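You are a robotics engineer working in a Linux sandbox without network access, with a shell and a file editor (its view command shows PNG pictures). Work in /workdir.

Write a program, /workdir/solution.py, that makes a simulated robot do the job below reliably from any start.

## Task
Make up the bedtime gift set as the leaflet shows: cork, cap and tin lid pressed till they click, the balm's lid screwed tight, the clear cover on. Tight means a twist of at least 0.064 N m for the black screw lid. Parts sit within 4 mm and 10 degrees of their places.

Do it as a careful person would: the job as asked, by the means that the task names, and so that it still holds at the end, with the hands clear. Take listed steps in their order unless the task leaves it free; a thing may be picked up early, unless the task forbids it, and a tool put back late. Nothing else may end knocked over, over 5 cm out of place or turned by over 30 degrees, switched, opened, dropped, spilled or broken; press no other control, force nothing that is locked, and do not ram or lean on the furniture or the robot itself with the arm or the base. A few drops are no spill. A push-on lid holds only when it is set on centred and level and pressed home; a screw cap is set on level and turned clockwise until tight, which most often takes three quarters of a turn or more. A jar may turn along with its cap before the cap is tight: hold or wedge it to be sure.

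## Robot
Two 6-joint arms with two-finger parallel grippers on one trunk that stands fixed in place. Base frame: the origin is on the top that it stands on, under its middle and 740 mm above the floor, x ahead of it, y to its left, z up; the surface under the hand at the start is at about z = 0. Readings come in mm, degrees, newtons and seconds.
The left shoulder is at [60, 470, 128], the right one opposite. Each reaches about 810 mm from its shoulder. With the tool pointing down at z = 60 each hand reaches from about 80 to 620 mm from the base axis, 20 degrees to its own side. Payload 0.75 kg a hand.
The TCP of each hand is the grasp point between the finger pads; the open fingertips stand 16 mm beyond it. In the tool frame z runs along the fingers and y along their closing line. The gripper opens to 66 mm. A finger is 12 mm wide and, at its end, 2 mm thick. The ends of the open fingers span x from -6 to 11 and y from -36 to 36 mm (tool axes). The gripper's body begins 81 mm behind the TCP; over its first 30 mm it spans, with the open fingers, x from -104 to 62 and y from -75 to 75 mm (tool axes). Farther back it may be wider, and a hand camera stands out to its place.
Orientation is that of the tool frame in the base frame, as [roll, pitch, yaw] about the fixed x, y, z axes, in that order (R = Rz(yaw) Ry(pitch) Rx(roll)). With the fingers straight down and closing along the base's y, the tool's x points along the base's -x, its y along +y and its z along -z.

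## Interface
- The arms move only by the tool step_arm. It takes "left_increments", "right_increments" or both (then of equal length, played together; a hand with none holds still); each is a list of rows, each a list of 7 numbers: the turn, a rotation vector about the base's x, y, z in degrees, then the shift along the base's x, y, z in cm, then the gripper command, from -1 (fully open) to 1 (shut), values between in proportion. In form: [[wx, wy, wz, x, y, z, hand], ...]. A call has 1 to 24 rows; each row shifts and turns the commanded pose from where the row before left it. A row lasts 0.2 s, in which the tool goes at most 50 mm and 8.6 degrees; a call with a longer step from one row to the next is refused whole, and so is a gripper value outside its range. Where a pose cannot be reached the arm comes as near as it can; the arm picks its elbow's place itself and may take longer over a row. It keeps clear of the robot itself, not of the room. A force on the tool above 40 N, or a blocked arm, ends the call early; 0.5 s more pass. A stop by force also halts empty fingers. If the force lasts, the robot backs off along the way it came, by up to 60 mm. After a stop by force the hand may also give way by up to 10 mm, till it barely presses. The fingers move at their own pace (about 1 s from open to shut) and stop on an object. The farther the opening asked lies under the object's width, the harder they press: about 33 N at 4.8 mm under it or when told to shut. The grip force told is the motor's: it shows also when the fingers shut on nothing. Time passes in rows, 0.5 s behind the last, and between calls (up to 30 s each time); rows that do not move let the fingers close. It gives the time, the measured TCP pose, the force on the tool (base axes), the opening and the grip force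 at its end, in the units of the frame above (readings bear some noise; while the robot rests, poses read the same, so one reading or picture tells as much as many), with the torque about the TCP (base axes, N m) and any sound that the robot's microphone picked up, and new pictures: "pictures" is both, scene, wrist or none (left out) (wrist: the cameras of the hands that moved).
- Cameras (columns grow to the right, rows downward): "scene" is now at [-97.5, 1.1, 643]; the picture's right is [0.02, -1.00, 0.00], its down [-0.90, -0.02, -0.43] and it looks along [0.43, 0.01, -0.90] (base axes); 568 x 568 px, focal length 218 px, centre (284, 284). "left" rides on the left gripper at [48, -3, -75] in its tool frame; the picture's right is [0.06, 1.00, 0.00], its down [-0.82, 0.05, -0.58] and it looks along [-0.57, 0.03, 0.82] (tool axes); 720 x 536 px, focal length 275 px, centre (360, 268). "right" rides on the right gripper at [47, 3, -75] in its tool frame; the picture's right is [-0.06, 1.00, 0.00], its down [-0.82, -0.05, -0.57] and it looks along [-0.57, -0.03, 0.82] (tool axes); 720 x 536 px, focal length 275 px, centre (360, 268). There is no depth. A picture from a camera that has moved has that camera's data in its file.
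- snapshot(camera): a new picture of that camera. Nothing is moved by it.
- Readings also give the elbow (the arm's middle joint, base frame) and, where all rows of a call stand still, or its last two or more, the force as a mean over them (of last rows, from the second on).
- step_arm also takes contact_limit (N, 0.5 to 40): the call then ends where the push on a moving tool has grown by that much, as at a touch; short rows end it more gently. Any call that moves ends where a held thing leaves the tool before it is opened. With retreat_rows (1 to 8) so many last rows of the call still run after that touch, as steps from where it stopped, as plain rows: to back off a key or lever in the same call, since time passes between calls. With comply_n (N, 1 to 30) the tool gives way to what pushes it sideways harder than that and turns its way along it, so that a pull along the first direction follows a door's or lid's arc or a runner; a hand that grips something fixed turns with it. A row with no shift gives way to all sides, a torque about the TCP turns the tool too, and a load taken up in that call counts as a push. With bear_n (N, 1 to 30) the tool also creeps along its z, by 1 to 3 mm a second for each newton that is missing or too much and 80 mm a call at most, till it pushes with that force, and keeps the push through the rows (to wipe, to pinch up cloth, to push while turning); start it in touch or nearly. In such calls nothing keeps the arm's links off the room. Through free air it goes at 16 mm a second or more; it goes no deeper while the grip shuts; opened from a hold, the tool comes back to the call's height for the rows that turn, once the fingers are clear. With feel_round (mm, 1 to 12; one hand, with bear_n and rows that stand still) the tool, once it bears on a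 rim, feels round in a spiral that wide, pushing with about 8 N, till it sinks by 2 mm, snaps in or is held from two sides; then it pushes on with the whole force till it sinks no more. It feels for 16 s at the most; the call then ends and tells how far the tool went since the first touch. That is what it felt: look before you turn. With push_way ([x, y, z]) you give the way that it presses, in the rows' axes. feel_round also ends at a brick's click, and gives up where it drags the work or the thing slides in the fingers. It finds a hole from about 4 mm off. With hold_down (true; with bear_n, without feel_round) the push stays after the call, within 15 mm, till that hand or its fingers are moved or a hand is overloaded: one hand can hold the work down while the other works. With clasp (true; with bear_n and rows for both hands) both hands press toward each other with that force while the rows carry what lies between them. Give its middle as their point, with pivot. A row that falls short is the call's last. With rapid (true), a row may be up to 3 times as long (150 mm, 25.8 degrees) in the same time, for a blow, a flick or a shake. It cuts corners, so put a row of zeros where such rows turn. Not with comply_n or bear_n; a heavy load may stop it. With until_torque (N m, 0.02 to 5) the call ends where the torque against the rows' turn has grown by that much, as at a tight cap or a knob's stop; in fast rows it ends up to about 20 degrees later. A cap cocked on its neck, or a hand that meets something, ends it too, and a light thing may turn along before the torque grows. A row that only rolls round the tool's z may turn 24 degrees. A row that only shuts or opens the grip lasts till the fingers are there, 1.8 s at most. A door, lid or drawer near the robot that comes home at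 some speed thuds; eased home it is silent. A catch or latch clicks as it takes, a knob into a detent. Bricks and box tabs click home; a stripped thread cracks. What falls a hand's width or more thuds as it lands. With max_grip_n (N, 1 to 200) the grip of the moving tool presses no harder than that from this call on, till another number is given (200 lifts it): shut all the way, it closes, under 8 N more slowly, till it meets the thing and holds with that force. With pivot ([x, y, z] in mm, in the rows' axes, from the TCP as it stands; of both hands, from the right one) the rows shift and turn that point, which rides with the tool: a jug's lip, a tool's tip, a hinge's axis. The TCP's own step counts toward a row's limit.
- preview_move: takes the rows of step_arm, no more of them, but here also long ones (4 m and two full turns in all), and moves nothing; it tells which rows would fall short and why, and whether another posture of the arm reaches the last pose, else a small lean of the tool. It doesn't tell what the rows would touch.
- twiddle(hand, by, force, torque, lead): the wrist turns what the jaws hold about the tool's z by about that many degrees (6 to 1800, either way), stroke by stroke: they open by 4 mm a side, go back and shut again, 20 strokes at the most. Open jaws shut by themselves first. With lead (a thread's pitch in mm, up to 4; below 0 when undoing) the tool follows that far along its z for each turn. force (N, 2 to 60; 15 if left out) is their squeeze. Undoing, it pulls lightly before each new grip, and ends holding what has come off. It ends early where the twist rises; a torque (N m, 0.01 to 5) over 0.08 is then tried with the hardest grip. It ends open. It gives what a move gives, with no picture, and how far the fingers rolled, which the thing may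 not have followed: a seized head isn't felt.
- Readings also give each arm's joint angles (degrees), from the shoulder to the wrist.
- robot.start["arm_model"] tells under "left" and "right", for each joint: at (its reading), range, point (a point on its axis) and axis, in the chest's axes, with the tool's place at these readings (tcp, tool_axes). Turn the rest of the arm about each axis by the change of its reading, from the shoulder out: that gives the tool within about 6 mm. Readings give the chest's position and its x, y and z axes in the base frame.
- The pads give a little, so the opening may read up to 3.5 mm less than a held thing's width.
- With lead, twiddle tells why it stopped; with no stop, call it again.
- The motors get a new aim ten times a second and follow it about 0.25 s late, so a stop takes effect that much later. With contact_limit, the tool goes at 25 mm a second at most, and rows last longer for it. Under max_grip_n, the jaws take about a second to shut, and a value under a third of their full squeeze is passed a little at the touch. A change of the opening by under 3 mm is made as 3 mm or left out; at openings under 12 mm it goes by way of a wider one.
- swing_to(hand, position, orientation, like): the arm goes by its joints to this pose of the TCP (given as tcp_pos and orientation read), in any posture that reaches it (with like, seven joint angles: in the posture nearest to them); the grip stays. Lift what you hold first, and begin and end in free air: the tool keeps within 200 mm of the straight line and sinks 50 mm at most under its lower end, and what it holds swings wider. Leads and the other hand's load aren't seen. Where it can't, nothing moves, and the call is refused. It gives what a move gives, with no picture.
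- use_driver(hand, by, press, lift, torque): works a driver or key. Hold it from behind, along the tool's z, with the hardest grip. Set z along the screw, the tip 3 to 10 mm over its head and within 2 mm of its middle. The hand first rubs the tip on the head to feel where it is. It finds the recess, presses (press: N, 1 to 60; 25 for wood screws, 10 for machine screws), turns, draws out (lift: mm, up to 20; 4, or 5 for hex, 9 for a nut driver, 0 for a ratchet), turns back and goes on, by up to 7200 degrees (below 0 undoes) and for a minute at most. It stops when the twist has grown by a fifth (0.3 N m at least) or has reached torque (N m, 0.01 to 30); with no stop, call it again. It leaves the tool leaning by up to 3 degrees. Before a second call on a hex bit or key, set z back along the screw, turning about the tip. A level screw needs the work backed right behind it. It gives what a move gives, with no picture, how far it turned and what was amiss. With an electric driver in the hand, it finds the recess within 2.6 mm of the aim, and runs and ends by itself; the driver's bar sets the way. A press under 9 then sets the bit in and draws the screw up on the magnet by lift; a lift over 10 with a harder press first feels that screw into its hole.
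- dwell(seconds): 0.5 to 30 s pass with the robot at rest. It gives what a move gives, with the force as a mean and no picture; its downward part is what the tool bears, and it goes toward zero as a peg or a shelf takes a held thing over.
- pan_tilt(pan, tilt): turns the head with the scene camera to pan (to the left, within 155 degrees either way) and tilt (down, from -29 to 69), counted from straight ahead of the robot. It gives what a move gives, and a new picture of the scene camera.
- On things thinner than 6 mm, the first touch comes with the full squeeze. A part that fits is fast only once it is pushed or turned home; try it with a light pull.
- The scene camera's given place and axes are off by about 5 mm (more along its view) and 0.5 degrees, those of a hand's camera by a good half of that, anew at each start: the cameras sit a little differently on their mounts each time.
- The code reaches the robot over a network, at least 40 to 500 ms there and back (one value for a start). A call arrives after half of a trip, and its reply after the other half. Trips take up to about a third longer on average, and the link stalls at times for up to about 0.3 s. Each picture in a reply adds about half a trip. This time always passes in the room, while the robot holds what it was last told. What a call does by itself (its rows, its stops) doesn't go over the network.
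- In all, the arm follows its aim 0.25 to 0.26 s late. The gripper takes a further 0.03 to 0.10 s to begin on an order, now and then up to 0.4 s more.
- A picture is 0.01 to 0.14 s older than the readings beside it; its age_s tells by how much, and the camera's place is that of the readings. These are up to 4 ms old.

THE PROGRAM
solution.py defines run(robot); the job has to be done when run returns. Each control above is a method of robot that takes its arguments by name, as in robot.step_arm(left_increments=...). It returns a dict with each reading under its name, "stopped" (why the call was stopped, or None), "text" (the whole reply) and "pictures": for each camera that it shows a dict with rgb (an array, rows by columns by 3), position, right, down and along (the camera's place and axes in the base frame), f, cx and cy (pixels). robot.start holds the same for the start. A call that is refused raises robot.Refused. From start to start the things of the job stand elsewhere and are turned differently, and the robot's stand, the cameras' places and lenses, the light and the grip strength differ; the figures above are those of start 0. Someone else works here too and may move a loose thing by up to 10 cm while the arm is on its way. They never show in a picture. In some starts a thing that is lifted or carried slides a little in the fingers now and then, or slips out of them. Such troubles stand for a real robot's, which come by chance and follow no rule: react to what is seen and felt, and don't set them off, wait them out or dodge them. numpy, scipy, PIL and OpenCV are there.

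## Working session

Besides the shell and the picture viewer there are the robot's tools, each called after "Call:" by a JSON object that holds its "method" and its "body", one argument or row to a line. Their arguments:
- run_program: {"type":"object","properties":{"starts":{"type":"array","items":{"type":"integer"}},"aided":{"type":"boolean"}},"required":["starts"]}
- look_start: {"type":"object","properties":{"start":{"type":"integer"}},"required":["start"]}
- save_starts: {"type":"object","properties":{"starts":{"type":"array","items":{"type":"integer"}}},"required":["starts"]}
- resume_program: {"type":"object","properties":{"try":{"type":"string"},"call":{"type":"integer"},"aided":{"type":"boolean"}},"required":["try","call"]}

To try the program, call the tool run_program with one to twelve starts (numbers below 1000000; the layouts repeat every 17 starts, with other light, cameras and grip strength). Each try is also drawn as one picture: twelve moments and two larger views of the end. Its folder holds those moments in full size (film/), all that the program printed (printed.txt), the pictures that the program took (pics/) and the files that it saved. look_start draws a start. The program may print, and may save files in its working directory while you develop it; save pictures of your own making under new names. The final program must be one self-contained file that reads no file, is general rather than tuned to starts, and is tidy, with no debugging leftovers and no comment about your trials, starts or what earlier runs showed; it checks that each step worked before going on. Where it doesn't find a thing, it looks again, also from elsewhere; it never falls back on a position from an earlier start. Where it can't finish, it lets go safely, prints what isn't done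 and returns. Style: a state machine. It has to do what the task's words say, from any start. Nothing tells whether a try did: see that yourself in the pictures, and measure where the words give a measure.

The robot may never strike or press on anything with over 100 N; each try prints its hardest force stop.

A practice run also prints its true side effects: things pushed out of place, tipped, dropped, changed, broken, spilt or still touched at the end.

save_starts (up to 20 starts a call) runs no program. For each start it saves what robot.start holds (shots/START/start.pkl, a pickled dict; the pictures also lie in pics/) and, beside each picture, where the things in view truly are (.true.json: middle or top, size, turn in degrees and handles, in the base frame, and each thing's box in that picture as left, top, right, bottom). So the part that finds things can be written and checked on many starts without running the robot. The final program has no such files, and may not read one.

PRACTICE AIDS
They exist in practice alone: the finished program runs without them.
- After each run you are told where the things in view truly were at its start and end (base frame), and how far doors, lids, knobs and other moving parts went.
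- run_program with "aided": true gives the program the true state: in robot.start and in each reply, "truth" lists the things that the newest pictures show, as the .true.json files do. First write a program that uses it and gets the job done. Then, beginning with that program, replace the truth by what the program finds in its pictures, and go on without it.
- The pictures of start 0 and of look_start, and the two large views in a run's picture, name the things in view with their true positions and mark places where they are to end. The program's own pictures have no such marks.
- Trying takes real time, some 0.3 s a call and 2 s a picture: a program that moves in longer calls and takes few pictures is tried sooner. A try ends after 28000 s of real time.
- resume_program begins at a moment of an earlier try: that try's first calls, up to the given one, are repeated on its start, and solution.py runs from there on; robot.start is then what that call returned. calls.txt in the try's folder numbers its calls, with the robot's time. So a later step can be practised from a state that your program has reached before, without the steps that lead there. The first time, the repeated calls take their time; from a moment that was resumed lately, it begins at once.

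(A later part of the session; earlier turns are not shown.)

Call:
{"method": "run_program", "body": {
  "starts": [136,129,3,526,70,523,8,9,137,140,107,133],
  "aided": true
}}

```text
start 136: the program ran to its end; ended at 936 s after 317 calls; force stops 3, the hardest at 40 N; side effects: none; picture: runs/037_start136/film.png
truly, at the start (base frame, mm): purple gift box base middle [304.0, -73.0, 17.0], turned -82.0 degrees; pink foam insert middle [242.0, 387.0, 22.0], turned -108.0 degrees; bath salts jar middle [410.0, -458.0, 44.0], turned -99.0 degrees; pillow mist bottle middle [424.0, -374.0, 57.0], turned -99.0 degrees; travel candle tin middle [432.0, -294.0, 36.0], turned -99.0 degrees; purple roll-on oil middle [276.0, -441.0, 47.0], turned -99.0 degrees; green roll-on oil middle [369.0, -274.0, 47.0], turned -99.0 degrees; square balm jar middle [350.0, -402.0, 35.0], turned -91.0 degrees; teal tea caddy middle [359.0, -336.0, 42.0], turned -105.0 degrees; clear gift cover middle [401.0, 334.0, 73.0], turned -108.0 degrees; cork stopper middle [212.0, -425.0, 22.0], turned 81.0 degrees; white spray cap middle [231.0, -312.0, 25.0], turned 81.0 degrees; copper tin lid middle [304.0, -268.0, 18.0], turned 81.0 degrees; black screw lid middle [283.0, -366.0, 19.0], turned 81.0 degrees; gift goods board middle [325.0, -358.0, 6.0], turned -99.0 degrees; gift set leaflet middle [604.0, -33.0, 133.0], turned -90.0 degrees
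truly, at the end (base frame, mm): purple gift box base middle [303.0, -74.0, 17.0], turned -82.0 degrees; pink foam insert middle [303.0, -75.0, 16.0], turned -82.0 degrees; bath salts jar middle [326.0, -5.0, 38.0], turned -74.0 degrees; pillow mist bottle middle [337.0, -69.0, 51.0], turned -73.0 degrees; travel candle tin middle [342.0, -134.0, 30.0], turned -73.0 degrees; purple roll-on oil middle [256.0, -5.0, 41.0], turned -79.0 degrees; green roll-on oil middle [262.0, -47.0, 41.0], turned -73.0 degrees; square balm jar middle [271.0, -98.0, 29.0], turned -85.0 degrees; teal tea caddy middle [278.0, -151.0, 36.0], turned -82.0 degrees; clear gift cover middle [303.0, -75.0, 67.0], turned -82.0 degrees; cork stopper middle [326.0, -5.0, 73.0], turned 24.0 degrees; white spray cap middle [337.0, -69.0, 88.0], turned 92.0 degrees; copper tin lid middle [342.0, -134.0, 52.0], turned 76.0 degrees; black screw lid middle [271.0, -98.0, 49.0], turned -43.0 degrees; gift goods board middle [325.0, -358.0, 6.0], turned -99.0 degrees; gift packaging board middle [325.0, 360.0, 6.0], turned -108.0 degrees
survey: the left arm cannot reach where it has to go
spoilt cork 9
inspect: the cork does not sit in its place
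grasp: the fingers do not get round the cork
spoilt screw lid 6
inspect: the screw lid does not sit in its place
The gift set is made up.

start 129: the program ran to its end; ended at 906 s after 329 calls; force stops 0; side effects: none; picture: runs/037_start129/film.png
truly, at the start (base frame, mm): purple gift box base middle [246.0, 2.0, 17.0], turned -106.0 degrees; pink foam insert middle [240.0, 362.0, 22.0], turned -97.0 degrees; bath salts jar middle [428.0, -441.0, 44.0], turned -94.0 degrees; pillow mist bottle middle [434.0, -356.0, 57.0], turned -94.0 degrees; travel candle tin middle [434.0, -276.0, 36.0], turned -94.0 degrees; purple roll-on oil middle [293.0, -437.0, 47.0], turned -94.0 degrees; green roll-on oil middle [370.0, -262.0, 47.0], turned -94.0 degrees; square balm jar middle [363.0, -392.0, 35.0], turned -86.0 degrees; teal tea caddy middle [366.0, -325.0, 42.0], turned -99.0 degrees; clear gift cover middle [407.0, 343.0, 73.0], turned -97.0 degrees; cork stopper middle [229.0, -428.0, 22.0], turned 86.0 degrees; white spray cap middle [236.0, -313.0, 25.0], turned 86.0 degrees; copper tin lid middle [305.0, -263.0, 18.0], turned 86.0 degrees; black screw lid middle [293.0, -362.0, 19.0], turned 86.0 degrees; gift goods board middle [334.0, -350.0, 6.0], turned -94.0 degrees; gift set leaflet middle [600.0, -30.0, 133.0], turned -90.0 degrees
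truly, at the end (base frame, mm): purple gift box base middle [242.0, 0.0, 17.0], turned -108.0 degrees; pink foam insert middle [241.0, 0.0, 16.0], turned -109.0 degrees; bath salts jar middle [291.0, 52.0, 38.0], turned -107.0 degrees; pillow mist bottle middle [275.0, -9.0, 51.0], turned -108.0 degrees; travel candle tin middle [251.0, -70.0, 30.0], turned -108.0 degrees; purple roll-on oil middle [231.0, 85.0, 41.0], turned -108.0 degrees; green roll-on oil middle [217.0, 43.0, 41.0], turned -108.0 degrees; square balm jar middle [203.0, -7.0, 29.0], turned -109.0 degrees; teal tea caddy middle [185.0, -58.0, 36.0], turned -109.0 degrees; clear gift cover middle [244.0, 0.0, 67.0], turned -108.0 degrees; cork stopper middle [291.0, 52.0, 73.0], turned 173.0 degrees; white spray cap middle [275.0, -9.0, 88.0], turned -175.0 degrees; copper tin lid middle [251.0, -70.0, 52.0], turned 117.0 degrees; black screw lid middle [203.0, -7.0, 49.0], turned -65.0 degrees; gift goods board middle [334.0, -350.0, 6.0], turned -94.0 degrees; gift packaging board middle [327.0, 352.0, 6.0], turned -97.0 degrees
spoilt spray cap 4
inspect: the spray cap does not sit in its place
grasp: the fingers do not get round the spray cap
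spoilt cork 11
inspect: the cork does not sit in its place
The gift set is made up.

start 3: the program ran to its end; ended at 823 s after 262 calls; force stops 0; side effects: none; picture: runs/037_start3/film.png
truly, at the start (base frame, mm): purple gift box base middle [294.0, -63.0, 17.0], turned -69.0 degrees; pink foam insert middle [201.0, 244.0, 22.0], turned -87.0 degrees; bath salts jar middle [429.0, -433.0, 44.0], turned -87.0 degrees; pillow mist bottle middle [425.0, -348.0, 57.0], turned -87.0 degrees; travel candle tin middle [417.0, -269.0, 36.0], turned -87.0 degrees; purple roll-on oil middle [294.0, -444.0, 47.0], turned -87.0 degrees; green roll-on oil middle [351.0, -262.0, 47.0], turned -87.0 degrees; square balm jar middle [359.0, -391.0, 35.0], turned -79.0 degrees; teal tea caddy middle [354.0, -325.0, 42.0], turned -93.0 degrees; clear gift cover middle [369.0, 254.0, 73.0], turned -87.0 degrees; cork stopper middle [229.0, -442.0, 22.0], turned 93.0 degrees; white spray cap middle [224.0, -327.0, 25.0], turned 93.0 degrees; copper tin lid middle [286.0, -270.0, 18.0], turned 93.0 degrees; black screw lid middle [286.0, -370.0, 19.0], turned 93.0 degrees; gift goods board middle [325.0, -353.0, 6.0], turned -87.0 degrees; gift packaging board middle [289.0, 249.0, 6.0], turned -87.0 degrees
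truly, at the end (base frame, mm): purple gift box base middle [289.0, -61.0, 17.0], turned -74.0 degrees; pink foam insert middle [288.0, -61.0, 16.0], turned -74.0 degrees; bath salts jar middle [300.0, 11.0, 38.0], turned -74.0 degrees; pillow mist bottle middle [321.0, -50.0, 51.0], turned -73.0 degrees; travel candle tin middle [335.0, -114.0, 30.0], turned -74.0 degrees; purple roll-on oil middle [294.0, -444.0, 47.0], turned -87.0 degrees; green roll-on oil middle [351.0, -262.0, 47.0], turned -87.0 degrees; square balm jar middle [260.0, -89.0, 29.0], turned -75.0 degrees; teal tea caddy middle [274.0, -140.0, 36.0], turned -74.0 degrees; clear gift cover middle [369.0, 254.0, 73.0], turned -87.0 degrees; cork stopper middle [300.0, 11.0, 73.0], turned 149.0 degrees; white spray cap middle [321.0, -50.0, 88.0], turned 107.0 degrees; copper tin lid middle [335.0, -114.0, 52.0], turned 76.0 degrees; black screw lid middle [241.0, -98.0, 48.0], turned 132.0 degrees; gift goods board middle [325.0, -353.0, 6.0], turned -87.0 degrees; gift packaging board middle [289.0, 249.0, 6.0], turned -87.0 degrees
spoilt cork 7
spoilt screw lid 8
inspect: the screw lid does not sit in its place
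approach: the screw lid is not to be seen
approach: the screw lid is not to be seen
Not done: screw lid, green roll-on, purple roll-on, cover

start 526: the program ran to its end; ended at 833 s after 323 calls; force stops 0; side effects: none; picture: runs/037_start526/film.png
truly, at the start (base frame, mm): purple gift box base middle [316.0, -60.0, 17.0], turned -67.0 degrees; pink foam insert middle [232.0, 265.0, 22.0], turned -89.0 degrees; bath salts jar middle [432.0, -476.0, 44.0], turned -94.0 degrees; pillow mist bottle middle [438.0, -391.0, 57.0], turned -94.0 degrees; travel candle tin middle [438.0, -311.0, 36.0], turned -94.0 degrees; purple roll-on oil middle [297.0, -472.0, 47.0], turned -94.0 degrees; green roll-on oil middle [374.0, -297.0, 47.0], turned -94.0 degrees; square balm jar middle [367.0, -426.0, 35.0], turned -86.0 degrees; teal tea caddy middle [370.0, -359.0, 42.0], turned -99.0 degrees; clear gift cover middle [400.0, 268.0, 73.0], turned -89.0 degrees; cork stopper middle [233.0, -462.0, 22.0], turned 86.0 degrees; white spray cap middle [240.0, -347.0, 25.0], turned 86.0 degrees; copper tin lid middle [309.0, -297.0, 18.0], turned 86.0 degrees; black screw lid middle [297.0, -396.0, 19.0], turned 86.0 degrees; gift set leaflet middle [600.0, -30.0, 133.0], turned -90.0 degrees; gift packaging board middle [320.0, 266.0, 6.0], turned -89.0 degrees
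truly, at the end (base frame, mm): purple gift box base middle [312.0, -63.0, 17.0], turned -69.0 degrees; pink foam insert middle [313.0, -63.0, 16.0], turned -69.0 degrees; bath salts jar middle [317.0, 10.0, 38.0], turned -66.0 degrees; pillow mist bottle middle [344.0, -49.0, 51.0], turned -68.0 degrees; travel candle tin middle [363.0, -112.0, 30.0], turned -68.0 degrees; purple roll-on oil middle [252.0, -6.0, 41.0], turned -69.0 degrees; green roll-on oil middle [267.0, -46.0, 41.0], turned -69.0 degrees; square balm jar middle [287.0, -93.0, 29.0], turned -71.0 degrees; teal tea caddy middle [306.0, -144.0, 36.0], turned -69.0 degrees; clear gift cover middle [314.0, -63.0, 67.0], turned -69.0 degrees; cork stopper middle [317.0, 10.0, 73.0], turned -122.0 degrees; white spray cap middle [344.0, -49.0, 88.0], turned 144.0 degrees; copper tin lid middle [363.0, -112.0, 52.0], turned 81.0 degrees; black screw lid middle [287.0, -93.0, 49.0], turned -41.0 degrees; gift goods board middle [338.0, -384.0, 6.0], turned -94.0 degrees; gift packaging board middle [320.0, 266.0, 6.0], turned -89.0 degrees
spoilt spray cap 4
inspect: the spray cap does not sit in its place
spoilt cork 7
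inspect: the cork does not sit in its place
The gift set is made up.

start 70: the program ran to its end; ended at 847 s after 208 calls; force stops 0; side effects: none; picture: runs/037_start70/film.png
truly, at the start (base frame, mm): purple gift box base middle [291.0, -63.0, 17.0], turned -96.0 degrees; pink foam insert middle [235.0, 236.0, 22.0], turned -90.0 degrees; bath salts jar middle [443.0, -425.0, 44.0], turned -84.0 degrees; pillow mist bottle middle [435.0, -341.0, 57.0], turned -84.0 degrees; travel candle tin middle [422.0, -262.0, 36.0], turned -84.0 degrees; purple roll-on oil middle [309.0, -444.0, 47.0], turned -84.0 degrees; green roll-on oil middle [356.0, -258.0, 47.0], turned -84.0 degrees; square balm jar middle [371.0, -387.0, 35.0], turned -76.0 degrees; teal tea caddy middle [362.0, -321.0, 42.0], turned -90.0 degrees; clear gift cover middle [403.0, 236.0, 73.0], turned -90.0 degrees; cork stopper middle [244.0, -445.0, 22.0], turned 96.0 degrees; white spray cap middle [233.0, -331.0, 25.0], turned 96.0 degrees; copper tin lid middle [292.0, -269.0, 18.0], turned 96.0 degrees; black screw lid middle [297.0, -369.0, 19.0], turned 96.0 degrees; gift goods board middle [335.0, -351.0, 6.0], turned -84.0 degrees; gift packaging board middle [323.0, 236.0, 6.0], turned -90.0 degrees
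truly, at the end (base frame, mm): purple gift box base middle [287.0, -65.0, 17.0], turned -96.0 degrees; pink foam insert middle [288.0, -65.0, 16.0], turned -96.0 degrees; bath salts jar middle [326.0, -3.0, 38.0], turned -97.0 degrees; pillow mist bottle middle [322.0, -66.0, 51.0], turned -96.0 degrees; travel candle tin middle [312.0, -131.0, 30.0], turned -97.0 degrees; purple roll-on oil middle [309.0, -444.0, 47.0], turned -84.0 degrees; green roll-on oil middle [356.0, -258.0, 47.0], turned -84.0 degrees; square balm jar middle [371.0, -387.0, 35.0], turned -76.0 degrees; teal tea caddy middle [362.0, -321.0, 42.0], turned -90.0 degrees; clear gift cover middle [403.0, 236.0, 73.0], turned -90.0 degrees; cork stopper middle [316.0, -3.0, 80.0], turned 141.0 degrees; white spray cap middle [322.0, -66.0, 88.0], turned 112.0 degrees; copper tin lid middle [312.0, -131.0, 52.0], turned 83.0 degrees; black screw lid middle [297.0, -369.0, 19.0], turned 96.0 degrees; gift goods board middle [335.0, -351.0, 6.0], turned -84.0 degrees; gift packaging board middle [323.0, 236.0, 6.0], turned -90.0 degrees
spoilt cork 10
inspect: the cork does not sit in its place
approach: no grip on the cork leaves room for the hand
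approach: no grip on the cork leaves room for the hand
approach: no grip on the cork leaves room for the hand
approach: the cork is not where it seems to be
approach: no grip on the cork leaves room for the hand
approach: no grip on the cork leaves room for the hand
Not done: cork, balm jar, tea caddy, screw lid, green roll-on, purple roll-on, cover

start 523: the program ran to its end; ended at 823 s after 310 calls; force stops 0; side effects: none; picture: runs/037_start523/film.png
truly, at the start (base frame, mm): purple gift box base middle [263.0, 58.0, 17.0], turned -76.0 degrees; pink foam insert middle [245.0, 347.0, 22.0], turned -89.0 degrees; bath salts jar middle [438.0, -460.0, 44.0], turned -92.0 degrees; pillow mist bottle middle [441.0, -375.0, 57.0], turned -92.0 degrees; travel candle tin middle [439.0, -295.0, 36.0], turned -92.0 degrees; purple roll-on oil middle [303.0, -461.0, 47.0], turned -92.0 degrees; green roll-on oil middle [374.0, -283.0, 47.0], turned -92.0 degrees; square balm jar middle [372.0, -413.0, 35.0], turned -84.0 degrees; teal tea caddy middle [372.0, -346.0, 42.0], turned -97.0 degrees; clear gift cover middle [413.0, 351.0, 73.0], turned -89.0 degrees; cork stopper middle [239.0, -454.0, 22.0], turned 88.0 degrees; white spray cap middle [242.0, -339.0, 25.0], turned 88.0 degrees; copper tin lid middle [309.0, -286.0, 18.0], turned 88.0 degrees; black screw lid middle [301.0, -386.0, 19.0], turned 88.0 degrees; gift goods board middle [341.0, -372.0, 6.0], turned -92.0 degrees; gift set leaflet middle [574.0, -14.0, 133.0], turned -90.0 degrees
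truly, at the end (base frame, mm): purple gift box base middle [260.0, 59.0, 17.0], turned -77.0 degrees; pink foam insert middle [261.0, 60.0, 16.0], turned -78.0 degrees; bath salts jar middle [276.0, 131.0, 38.0], turned -77.0 degrees; pillow mist bottle middle [293.0, 69.0, 51.0], turned -76.0 degrees; travel candle tin middle [303.0, 4.0, 30.0], turned -75.0 degrees; purple roll-on oil middle [209.0, 127.0, 41.0], turned -78.0 degrees; green roll-on oil middle [218.0, 84.0, 41.0], turned -78.0 degrees; square balm jar middle [231.0, 34.0, 29.0], turned -80.0 degrees; teal tea caddy middle [242.0, -19.0, 36.0], turned -78.0 degrees; clear gift cover middle [262.0, 59.0, 67.0], turned -77.0 degrees; cork stopper middle [276.0, 131.0, 73.0], turned -143.0 degrees; white spray cap middle [293.0, 69.0, 88.0], turned 117.0 degrees; copper tin lid middle [303.0, 4.0, 52.0], turned 102.0 degrees; black screw lid middle [231.0, 34.0, 49.0], turned -96.0 degrees; gift goods board middle [341.0, -372.0, 6.0], turned -92.0 degrees; gift packaging board middle [333.0, 349.0, 6.0], turned -89.0 degrees
spoilt cork 7
inspect: the cork does not sit in its place
spoilt screw lid 7
inspect: the screw lid does not sit in its place
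grasp: the fingers do not get round the screw lid
The gift set is made up.

start 8: the program ran to its end; ended at 608 s after 142 calls; force stops 0; side effects: none; picture: runs/037_start8/film.png
truly, at the start (base frame, mm): purple gift box base middle [248.0, -59.0, 17.0], turned -72.0 degrees; pink foam insert middle [219.0, 283.0, 22.0], turned -100.0 degrees; bath salts jar middle [449.0, -472.0, 44.0], turned -90.0 degrees; pillow mist bottle middle [449.0, -387.0, 57.0], turned -90.0 degrees; travel candle tin middle [444.0, -307.0, 36.0], turned -90.0 degrees; purple roll-on oil middle [314.0, -476.0, 47.0], turned -90.0 degrees; green roll-on oil middle [379.0, -296.0, 47.0], turned -90.0 degrees; square balm jar middle [381.0, -426.0, 35.0], turned -82.0 degrees; teal tea caddy middle [379.0, -359.0, 42.0], turned -96.0 degrees; clear gift cover middle [385.0, 253.0, 73.0], turned -100.0 degrees; cork stopper middle [249.0, -471.0, 22.0], turned 90.0 degrees; white spray cap middle [249.0, -356.0, 25.0], turned 90.0 degrees; copper tin lid middle [314.0, -301.0, 18.0], turned 90.0 degrees; black screw lid middle [309.0, -401.0, 19.0], turned 90.0 degrees; gift set leaflet middle [600.0, -30.0, 133.0], turned -90.0 degrees; gift goods board middle [349.0, -386.0, 6.0], turned -90.0 degrees
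truly, at the end (base frame, mm): purple gift box base middle [247.0, -63.0, 17.0], turned -73.0 degrees; pink foam insert middle [247.0, -63.0, 16.0], turned -74.0 degrees; bath salts jar middle [259.0, 10.0, 38.0], turned -72.0 degrees; pillow mist bottle middle [280.0, -52.0, 51.0], turned -73.0 degrees; travel candle tin middle [295.0, -115.0, 30.0], turned -74.0 degrees; purple roll-on oil middle [314.0, -476.0, 47.0], turned -90.0 degrees; green roll-on oil middle [379.0, -296.0, 47.0], turned -90.0 degrees; square balm jar middle [381.0, -426.0, 35.0], turned -82.0 degrees; teal tea caddy middle [379.0, -359.0, 42.0], turned -96.0 degrees; clear gift cover middle [385.0, 253.0, 73.0], turned -100.0 degrees; cork stopper middle [249.0, -471.0, 22.0], turned 90.0 degrees; white spray cap middle [249.0, -356.0, 25.0], turned 90.0 degrees; copper tin lid middle [277.0, -103.0, 49.0], turned 110.0 degrees; black screw lid middle [309.0, -401.0, 19.0], turned 90.0 degrees; gift goods board middle [349.0, -386.0, 6.0], turned -90.0 degrees; gift packaging board middle [306.0, 267.0, 6.0], turned -100.0 degrees
spoilt tin lid 12
inspect: the tin lid does not sit in its place
approach: the tin lid is not to be seen
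approach: the tin lid is not to be seen
Not done: tin lid, spray cap, cork, balm jar, tea caddy, screw lid, green roll-on, purple roll-on, cover

start 9: the program ran to its end; ended at 789 s after 300 calls; force stops 0; side effects: none; picture: runs/037_start9/film.png
truly, at the start (base frame, mm): purple gift box base middle [256.0, -53.0, 17.0], turned -95.0 degrees; pink foam insert middle [208.0, 228.0, 22.0], turned -92.0 degrees; bath salts jar middle [429.0, -426.0, 44.0], turned -87.0 degrees; pillow mist bottle middle [425.0, -341.0, 57.0], turned -87.0 degrees; travel candle tin middle [416.0, -262.0, 36.0], turned -87.0 degrees; purple roll-on oil middle [294.0, -438.0, 47.0], turned -87.0 degrees; green roll-on oil middle [351.0, -255.0, 47.0], turned -87.0 degrees; square balm jar middle [359.0, -385.0, 35.0], turned -79.0 degrees; teal tea caddy middle [354.0, -318.0, 42.0], turned -93.0 degrees; clear gift cover middle [375.0, 222.0, 73.0], turned -92.0 degrees; cork stopper middle [229.0, -436.0, 22.0], turned 93.0 degrees; white spray cap middle [224.0, -321.0, 25.0], turned 93.0 degrees; copper tin lid middle [286.0, -263.0, 18.0], turned 93.0 degrees; black screw lid middle [286.0, -363.0, 19.0], turned 93.0 degrees; gift goods board middle [325.0, -346.0, 6.0], turned -87.0 degrees; gift packaging board middle [295.0, 225.0, 6.0], turned -92.0 degrees
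truly, at the end (base frame, mm): purple gift box base middle [253.0, -52.0, 17.0], turned -95.0 degrees; pink foam insert middle [254.0, -53.0, 16.0], turned -95.0 degrees; bath salts jar middle [291.0, 11.0, 38.0], turned -96.0 degrees; pillow mist bottle middle [289.0, -53.0, 51.0], turned -95.0 degrees; travel candle tin middle [279.0, -117.0, 30.0], turned -95.0 degrees; purple roll-on oil middle [224.0, 27.0, 41.0], turned -94.0 degrees; green roll-on oil middle [220.0, -16.0, 41.0], turned -95.0 degrees; square balm jar middle [216.0, -68.0, 29.0], turned -95.0 degrees; teal tea caddy middle [213.0, -121.0, 36.0], turned -95.0 degrees; clear gift cover middle [255.0, -53.0, 67.0], turned -95.0 degrees; cork stopper middle [291.0, 11.0, 73.0], turned 121.0 degrees; white spray cap middle [289.0, -53.0, 88.0], turned 100.0 degrees; copper tin lid middle [279.0, -117.0, 52.0], turned -23.0 degrees; black screw lid middle [216.0, -68.0, 49.0], turned -21.0 degrees; gift goods board middle [325.0, -346.0, 6.0], turned -87.0 degrees; gift packaging board middle [295.0, 225.0, 6.0], turned -92.0 degrees
spoilt tin lid 5
inspect: the tin lid does not sit in its place
spoilt cork 7
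The gift set is made up.

start 137: the program ran to its end; ended at 803 s after 275 calls; force stops 0; side effects: none; picture: runs/037_start137/film.png
truly, at the start (base frame, mm): purple gift box base middle [303.0, 37.0, 17.0], turned -108.0 degrees; pink foam insert middle [238.0, 341.0, 22.0], turned -96.0 degrees; bath salts jar middle [433.0, -424.0, 44.0], turned -83.0 degrees; pillow mist bottle middle [423.0, -339.0, 57.0], turned -83.0 degrees; travel candle tin middle [409.0, -261.0, 36.0], turned -83.0 degrees; purple roll-on oil middle [300.0, -445.0, 47.0], turned -83.0 degrees; green roll-on oil middle [343.0, -258.0, 47.0], turned -83.0 degrees; square balm jar middle [360.0, -387.0, 35.0], turned -75.0 degrees; teal tea caddy middle [351.0, -321.0, 42.0], turned -89.0 degrees; clear gift cover middle [405.0, 324.0, 73.0], turned -96.0 degrees; cork stopper middle [235.0, -447.0, 22.0], turned 97.0 degrees; white spray cap middle [221.0, -333.0, 25.0], turned 97.0 degrees; copper tin lid middle [279.0, -271.0, 18.0], turned 97.0 degrees; black screw lid middle [286.0, -371.0, 19.0], turned 97.0 degrees; gift set leaflet middle [593.0, -53.0, 133.0], turned -90.0 degrees; gift goods board middle [324.0, -351.0, 6.0], turned -83.0 degrees
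truly, at the end (base frame, mm): purple gift box base middle [299.0, 39.0, 17.0], turned -111.0 degrees; pink foam insert middle [299.0, 39.0, 16.0], turned -110.0 degrees; bath salts jar middle [352.0, 91.0, 38.0], turned -110.0 degrees; pillow mist bottle middle [332.0, 29.0, 51.0], turned -111.0 degrees; travel candle tin middle [306.0, -30.0, 30.0], turned -114.0 degrees; purple roll-on oil middle [300.0, -445.0, 47.0], turned -83.0 degrees; green roll-on oil middle [343.0, -258.0, 47.0], turned -83.0 degrees; square balm jar middle [260.0, 34.0, 29.0], turned -111.0 degrees; teal tea caddy middle [242.0, -18.0, 36.0], turned -111.0 degrees; clear gift cover middle [405.0, 324.0, 73.0], turned -96.0 degrees; cork stopper middle [352.0, 91.0, 73.0], turned 97.0 degrees; white spray cap middle [332.0, 29.0, 88.0], turned 112.0 degrees; copper tin lid middle [306.0, -30.0, 52.0], turned 61.0 degrees; black screw lid middle [253.0, 36.0, 54.0], turned 159.0 degrees; gift goods board middle [324.0, -351.0, 6.0], turned -83.0 degrees; gift packaging board middle [325.0, 332.0, 6.0], turned -96.0 degrees
spoilt cork 10
inspect: the cork does not sit in its place
spoilt screw lid 5
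inspect: the screw lid does not sit in its place
grasp: the fingers do not get round the screw lid
approach: the screw lid is not to be seen
approach: the screw lid is not where it seems to be
Not done: screw lid, green roll-on, purple roll-on, cover

start 140: the program ran to its end; ended at 458 s after 139 calls; force stops 0; side effects: none; picture: runs/037_start140/film.png
truly, at the start (base frame, mm): purple gift box base middle [317.0, 28.0, 17.0], turned -95.0 degrees; pink foam insert middle [275.0, 328.0, 22.0], turned -92.0 degrees; bath salts jar middle [431.0, -456.0, 44.0], turned -95.0 degrees; pillow mist bottle middle [438.0, -371.0, 57.0], turned -95.0 degrees; travel candle tin middle [439.0, -291.0, 36.0], turned -95.0 degrees; purple roll-on oil middle [296.0, -449.0, 47.0], turned -95.0 degrees; green roll-on oil middle [376.0, -276.0, 47.0], turned -95.0 degrees; square balm jar middle [367.0, -405.0, 35.0], turned -87.0 degrees; teal tea caddy middle [370.0, -338.0, 42.0], turned -100.0 degrees; clear gift cover middle [443.0, 323.0, 73.0], turned -92.0 degrees; cork stopper middle [231.0, -439.0, 22.0], turned 85.0 degrees; white spray cap middle [241.0, -324.0, 25.0], turned 85.0 degrees; copper tin lid middle [310.0, -275.0, 18.0], turned 85.0 degrees; black screw lid middle [297.0, -374.0, 19.0], turned 85.0 degrees; gift goods board middle [338.0, -363.0, 6.0], turned -95.0 degrees; gift set leaflet middle [600.0, -30.0, 133.0], turned -90.0 degrees
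truly, at the end (base frame, mm): purple gift box base middle [312.0, 27.0, 17.0], turned -96.0 degrees; pink foam insert middle [313.0, 27.0, 16.0], turned -96.0 degrees; bath salts jar middle [351.0, 90.0, 38.0], turned -96.0 degrees; pillow mist bottle middle [348.0, 26.0, 51.0], turned -97.0 degrees; travel candle tin middle [336.0, -39.0, 30.0], turned -101.0 degrees; purple roll-on oil middle [296.0, -449.0, 47.0], turned -95.0 degrees; green roll-on oil middle [376.0, -276.0, 47.0], turned -95.0 degrees; square balm jar middle [367.0, -405.0, 35.0], turned -87.0 degrees; teal tea caddy middle [370.0, -338.0, 42.0], turned -100.0 degrees; clear gift cover middle [443.0, 323.0, 73.0], turned -92.0 degrees; cork stopper middle [231.0, -439.0, 22.0], turned 85.0 degrees; white spray cap middle [241.0, -324.0, 25.0], turned 85.0 degrees; copper tin lid middle [347.0, -57.0, 49.0], turned 44.0 degrees; black screw lid middle [297.0, -374.0, 19.0], turned 85.0 degrees; gift goods board middle [338.0, -363.0, 6.0], turned -95.0 degrees; gift packaging board middle [363.0, 325.0, 6.0], turned -92.0 degrees
spoilt tin lid 9
inspect: the tin lid does not sit in its place
approach: the tin lid is not to be seen
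approach: the tin lid is not to be seen
Not done: tin lid, spray cap, cork, balm jar, tea caddy, screw lid, green roll-on, purple roll-on, cover

start 107: the program ran to its end; ended at 943 s after 308 calls; force stops 0; side effects: none; picture: runs/037_start107/film.png
truly, at the start (base frame, mm): purple gift box base middle [284.0, -62.0, 17.0], turned -71.0 degrees; pink foam insert middle [220.0, 294.0, 22.0], turned -103.0 degrees; bath salts jar middle [439.0, -452.0, 44.0], turned -90.0 degrees; pillow mist bottle middle [440.0, -367.0, 57.0], turned -90.0 degrees; travel candle tin middle [435.0, -287.0, 36.0], turned -90.0 degrees; purple roll-on oil middle [304.0, -456.0, 47.0], turned -90.0 degrees; green roll-on oil middle [370.0, -276.0, 47.0], turned -90.0 degrees; square balm jar middle [371.0, -406.0, 35.0], turned -82.0 degrees; teal tea caddy middle [370.0, -339.0, 42.0], turned -96.0 degrees; clear gift cover middle [384.0, 256.0, 73.0], turned -103.0 degrees; cork stopper middle [239.0, -451.0, 22.0], turned 90.0 degrees; white spray cap middle [240.0, -336.0, 25.0], turned 90.0 degrees; copper tin lid middle [305.0, -281.0, 18.0], turned 90.0 degrees; black screw lid middle [300.0, -381.0, 19.0], turned 90.0 degrees; gift goods board middle [340.0, -366.0, 6.0], turned -90.0 degrees; gift set leaflet middle [600.0, -30.0, 133.0], turned -90.0 degrees
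truly, at the end (base frame, mm): purple gift box base middle [281.0, -66.0, 17.0], turned -73.0 degrees; pink foam insert middle [281.0, -66.0, 16.0], turned -73.0 degrees; bath salts jar middle [290.0, 7.0, 38.0], turned -71.0 degrees; pillow mist bottle middle [312.0, -55.0, 51.0], turned -71.0 degrees; travel candle tin middle [327.0, -118.0, 30.0], turned -72.0 degrees; purple roll-on oil middle [223.0, -3.0, 41.0], turned -73.0 degrees; green roll-on oil middle [235.0, -45.0, 41.0], turned -73.0 degrees; square balm jar middle [252.0, -94.0, 29.0], turned -73.0 degrees; teal tea caddy middle [269.0, -146.0, 36.0], turned -73.0 degrees; clear gift cover middle [283.0, -67.0, 67.0], turned -73.0 degrees; cork stopper middle [290.0, 7.0, 73.0], turned 177.0 degrees; white spray cap middle [312.0, -55.0, 88.0], turned 120.0 degrees; copper tin lid middle [327.0, -118.0, 52.0], turned 62.0 degrees; black screw lid middle [252.0, -94.0, 49.0], turned 18.0 degrees; gift goods board middle [340.0, -366.0, 6.0], turned -90.0 degrees; gift packaging board middle [306.0, 274.0, 6.0], turned -103.0 degrees
spoilt cork 11
inspect: the cork does not sit in its place
spoilt screw lid 8
inspect: the screw lid does not sit in its place
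The gift set is made up.

start 133: the program ran to its end; ended at 943 s after 303 calls; force stops 0; side effects: none; picture: runs/037_start133/film.png
truly, at the start (base frame, mm): purple gift box base middle [259.0, -85.0, 17.0], turned -87.0 degrees; pink foam insert middle [219.0, 280.0, 22.0], turned -102.0 degrees; bath salts jar middle [416.0, -475.0, 44.0], turned -97.0 degrees; pillow mist bottle middle [427.0, -391.0, 57.0], turned -97.0 degrees; travel candle tin middle [432.0, -311.0, 36.0], turned -97.0 degrees; purple roll-on oil middle [282.0, -463.0, 47.0], turned -97.0 degrees; green roll-on oil middle [369.0, -293.0, 47.0], turned -97.0 degrees; square balm jar middle [354.0, -422.0, 35.0], turned -89.0 degrees; teal tea caddy middle [361.0, -355.0, 42.0], turned -103.0 degrees; clear gift cover middle [384.0, 245.0, 73.0], turned -102.0 degrees; cork stopper middle [218.0, -450.0, 22.0], turned 83.0 degrees; white spray cap middle [232.0, -336.0, 25.0], turned 83.0 degrees; copper tin lid middle [304.0, -289.0, 18.0], turned 83.0 degrees; black screw lid middle [286.0, -388.0, 19.0], turned 83.0 degrees; gift goods board middle [328.0, -378.0, 6.0], turned -97.0 degrees; gift set leaflet middle [600.0, -30.0, 133.0], turned -90.0 degrees
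truly, at the end (base frame, mm): purple gift box base middle [258.0, -91.0, 17.0], turned -87.0 degrees; pink foam insert middle [258.0, -92.0, 16.0], turned -87.0 degrees; bath salts jar middle [285.0, -25.0, 38.0], turned -92.0 degrees; pillow mist bottle middle [292.0, -88.0, 51.0], turned -87.0 degrees; travel candle tin middle [291.0, -154.0, 30.0], turned -86.0 degrees; purple roll-on oil middle [217.0, -17.0, 41.0], turned -87.0 degrees; green roll-on oil middle [218.0, -60.0, 41.0], turned -87.0 degrees; square balm jar middle [223.0, -112.0, 29.0], turned -87.0 degrees; teal tea caddy middle [227.0, -167.0, 36.0], turned -87.0 degrees; clear gift cover middle [259.0, -93.0, 67.0], turned -87.0 degrees; cork stopper middle [285.0, -25.0, 73.0], turned -24.0 degrees; white spray cap middle [292.0, -88.0, 88.0], turned -174.0 degrees; copper tin lid middle [291.0, -154.0, 52.0], turned 153.0 degrees; black screw lid middle [223.0, -112.0, 49.0], turned -71.0 degrees; gift goods board middle [328.0, -378.0, 6.0], turned -97.0 degrees; gift packaging board middle [305.0, 261.0, 6.0], turned -102.0 degrees
spoilt spray cap 4
inspect: the spray cap does not sit in its place
spoilt cork 8
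inspect: the cork does not sit in its place
The gift set is made up.
```

```bash
cd /workdir; grep -n "swing\|!!\|TROUBLE" runs/037_start136/log.txt | head -16 | cut -c1-260; head -12 runs/037_start136/calls.txt; for s in 129 3 526 70 523 8 9 137 140; do echo "-- $s"; grep "swing" runs/037_start$s/log.txt | head -2 | tr -s ' ' | cut -c1-190; done
```

```text
13:  1    11 !! swing_to {'stopped': 'stopped (left hand): the force on the tool passed its limit at 40 N (the readings are from after the stop); the commanded pose is now the measured one', 'stopped (left hand)': 'the force on the tool passed its limit at 40 
14:  1    11 swing left [  64.33   33.12   45.84    0.    101.83   64.19] [  64.31   54.68    5.51    0.06  123.5    64.26] False [278.6  -12.02 208.15]
15:  2    13 !! swing_to {'stopped': 'stopped (left hand): the force on the tool passed its limit at 40 N (the readings are from after the stop); the commanded pose is now the measured one', 'stopped (left hand)': 'the force on the tool passed its limit at 40 
16:  2    13 swing left [ 64.31  28.78  57.3    0.06  97.61  64.26] [ 64.35  55.51   5.18  -0.   125.86  64.17] False [275.71  -5.87 202.38]
17:  3    15 !! swing_to {'stopped': 'stopped (left hand): the force on the tool passed its limit at 40 N (the readings are from after the stop); the commanded pose is now the measured one', 'stopped (left hand)': 'the force on the tool passed its limit at 40 
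18:  3    15 swing left [64.35 23.73 68.75 -0.   94.07 64.17] [  64.27   57.52    5.57    0.16  125.96   64.24] False [276.58  -7.15 182.49]
19:  4    16 swing left [  64.27   43.12   34.38    0.16  111.56   64.24] [ 64.28  57.87   5.64  -0.03 126.57  64.19] False [276.25  -5.26 179.29]
20:  4    16 TROUBLE survey the left arm cannot reach where it has to go
30:  7    19 swing left [ 64.28  37.77  45.84  -0.03 106.47  64.19] [ 64.24  41.58  43.82  -0.05 107.85  64.31] False [ 271.29   16.28  146.83]
31: 10    26 swing right [ 13.61 -16.29 100.61   2.57  95.89  -0.98] [ 13.54 -15.42 100.57   2.79  95.94  -1.02] False [ 326.59 -400.47  263.21]
351: 91   340 !! step_arm {'heard': 'snap'}
408:113   396 !! step_arm {'heard': 'snap'}
464:128   442 TROUBLE inspect the cork does not sit in its place
477:136   464 TROUBLE grasp the fingers do not get round the cork
533:158   522 !! step_arm {'heard': 'snap'}
679:202   647 TROUBLE inspect the screw lid does not sit in its place
1 10.8 s swing_to
2 12.7 s swing_to
3 14.7 s swing_to
4 16.2 s swing_to
5 16.5 s snapshot
6 17.0 s snapshot
7 19.4 s swing_to
8 23.0 s step_arm
9 25.1 s step_arm
10 26.1 s swing_to
11 27.3 s pan_tilt
12 32.8 s step_arm
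-- 129
 1 11 swing left [ 56.41 33.2 45.84 0.1 101.99 56.29] [ 56.46 35.89 45.73 0.06 102.15 56.25] False [ 336.02 44.05 186.95]
 4 17 swing right [ 13.81 -16.54 100.11 2.19 95.5 0.12] [ 13.67 -15.79 99.91 2.21 95.83 0.07] False [ 326.44 -401.7 264.72]
-- 3
 1 11 swing left [ 64.35 33.15 45.84 0.11 101.83 64.33] [ 64.38 35.91 45.61 0.06 101.94 64.29] False [ 276.54 14.79 183.86]
 4 17 swing right [ 15.24 -15.93 100.38 -3.85 94.54 1.03] [ 15.25 -15.19 100.38 -3.52 94.44 1.15] False [ 329.23 -400.78 263.82]
-- 526
 1 11 swing left [ 56.4 33.38 45.84 0. 102.18 56.3 ] [ 56.45 36.42 45.42 -0.01 102.6 56.32] False [ 334.83 53.32 180.23]
 4 17 swing right [ 13.71 -16.44 100.21 1.54 94.8 1.05] [ 13.44 -15.37 100.31 1.7 94.88 0.84] False [ 328.87 -401.1 261.66]
-- 70
 1 11 swing left [ 64.28 33.13 45.84 0. 101.81 64.14] [ 64.37 35.88 45.69 -0.18 101.9 64.26] False [ 273.85 11.75 185.25]
 4 18 swing right [ 12.43 -16.17 100.17 3.5 96.61 -1.75] [ 12.27 -15.22 100.15 3.56 96.75 -1.96] False [ 328.67 -401.05 262.8 ]
-- 523
 1 11 swing left [ 56.43 33.14 45.84 0.14 101.82 56.35] [ 56.43 35.92 45.76 0.19 101.93 56.28] False [ 341.48 39.34 181.34]
 4 17 swing right [ 14.51 -16.55 100.13 -2.94 95.82 0.09] [ 14.42 -15.74 100.13 -2.91 95.96 -0.03] False [ 326.56 -403.17 263.36]
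-- 8
 1 12 swing left [ 56.39 33.05 45.84 -0.02 101.95 56.31] [ 56.44 35.95 45.45 -0.1 102.27 56.3 ] False [ 344.83 43.95 183.41]
 4 19 swing right [ 14.71 -16.57 100.06 0.47 94.26 0.25] [ 14.65 -15.66 100.15 0.49 94.25 0.46] False [ 328.43 -398.74 262.47]
-- 9
 1 11 swing left [ 64.25 32.93 45.84 0.05 101.91 64.23] [ 64.19 35.41 46.72 0.01 101.86 64.19] False [ 272.68 5.01 182.24]
 4 17 swing right [ 15.09 -15.99 100.58 -0.55 94.86 1.98] [ 15.07 -15.06 100.5 -0.59 94.83 2.18] False [ 329.36 -400.19 263.3 ]
-- 137
 2 13 swing left [ 13.51 -16.85 100.07 3.32 93.36 0.43] [ 13.34 -16. 99.85 3.41 93.59 0.21] False [ 327.08 403.13 264.32]
 4 16 swing right [ 13.53 -16.55 100.33 0.79 94.81 -2.32] [ 13.28 -15.83 100.27 1.02 95.15 -2.38] False [ 327.6 -401.3 264.09]
-- 140
 2 13 swing left [ 14.32 -16.24 100.2 1.11 93.81 0.9 ] [ 14.15 -15.33 100.18 1.19 94.08 0.89] False [ 326.08 401.76 263.06]
 4 16 swing right [ 14.14 -16.26 100.09 -0.28 95.76 -0.89] [ 13.91 -15.11 100.05 -0.11 95.81 -1.15] False [ 327.92 -402.91 261.99]
```

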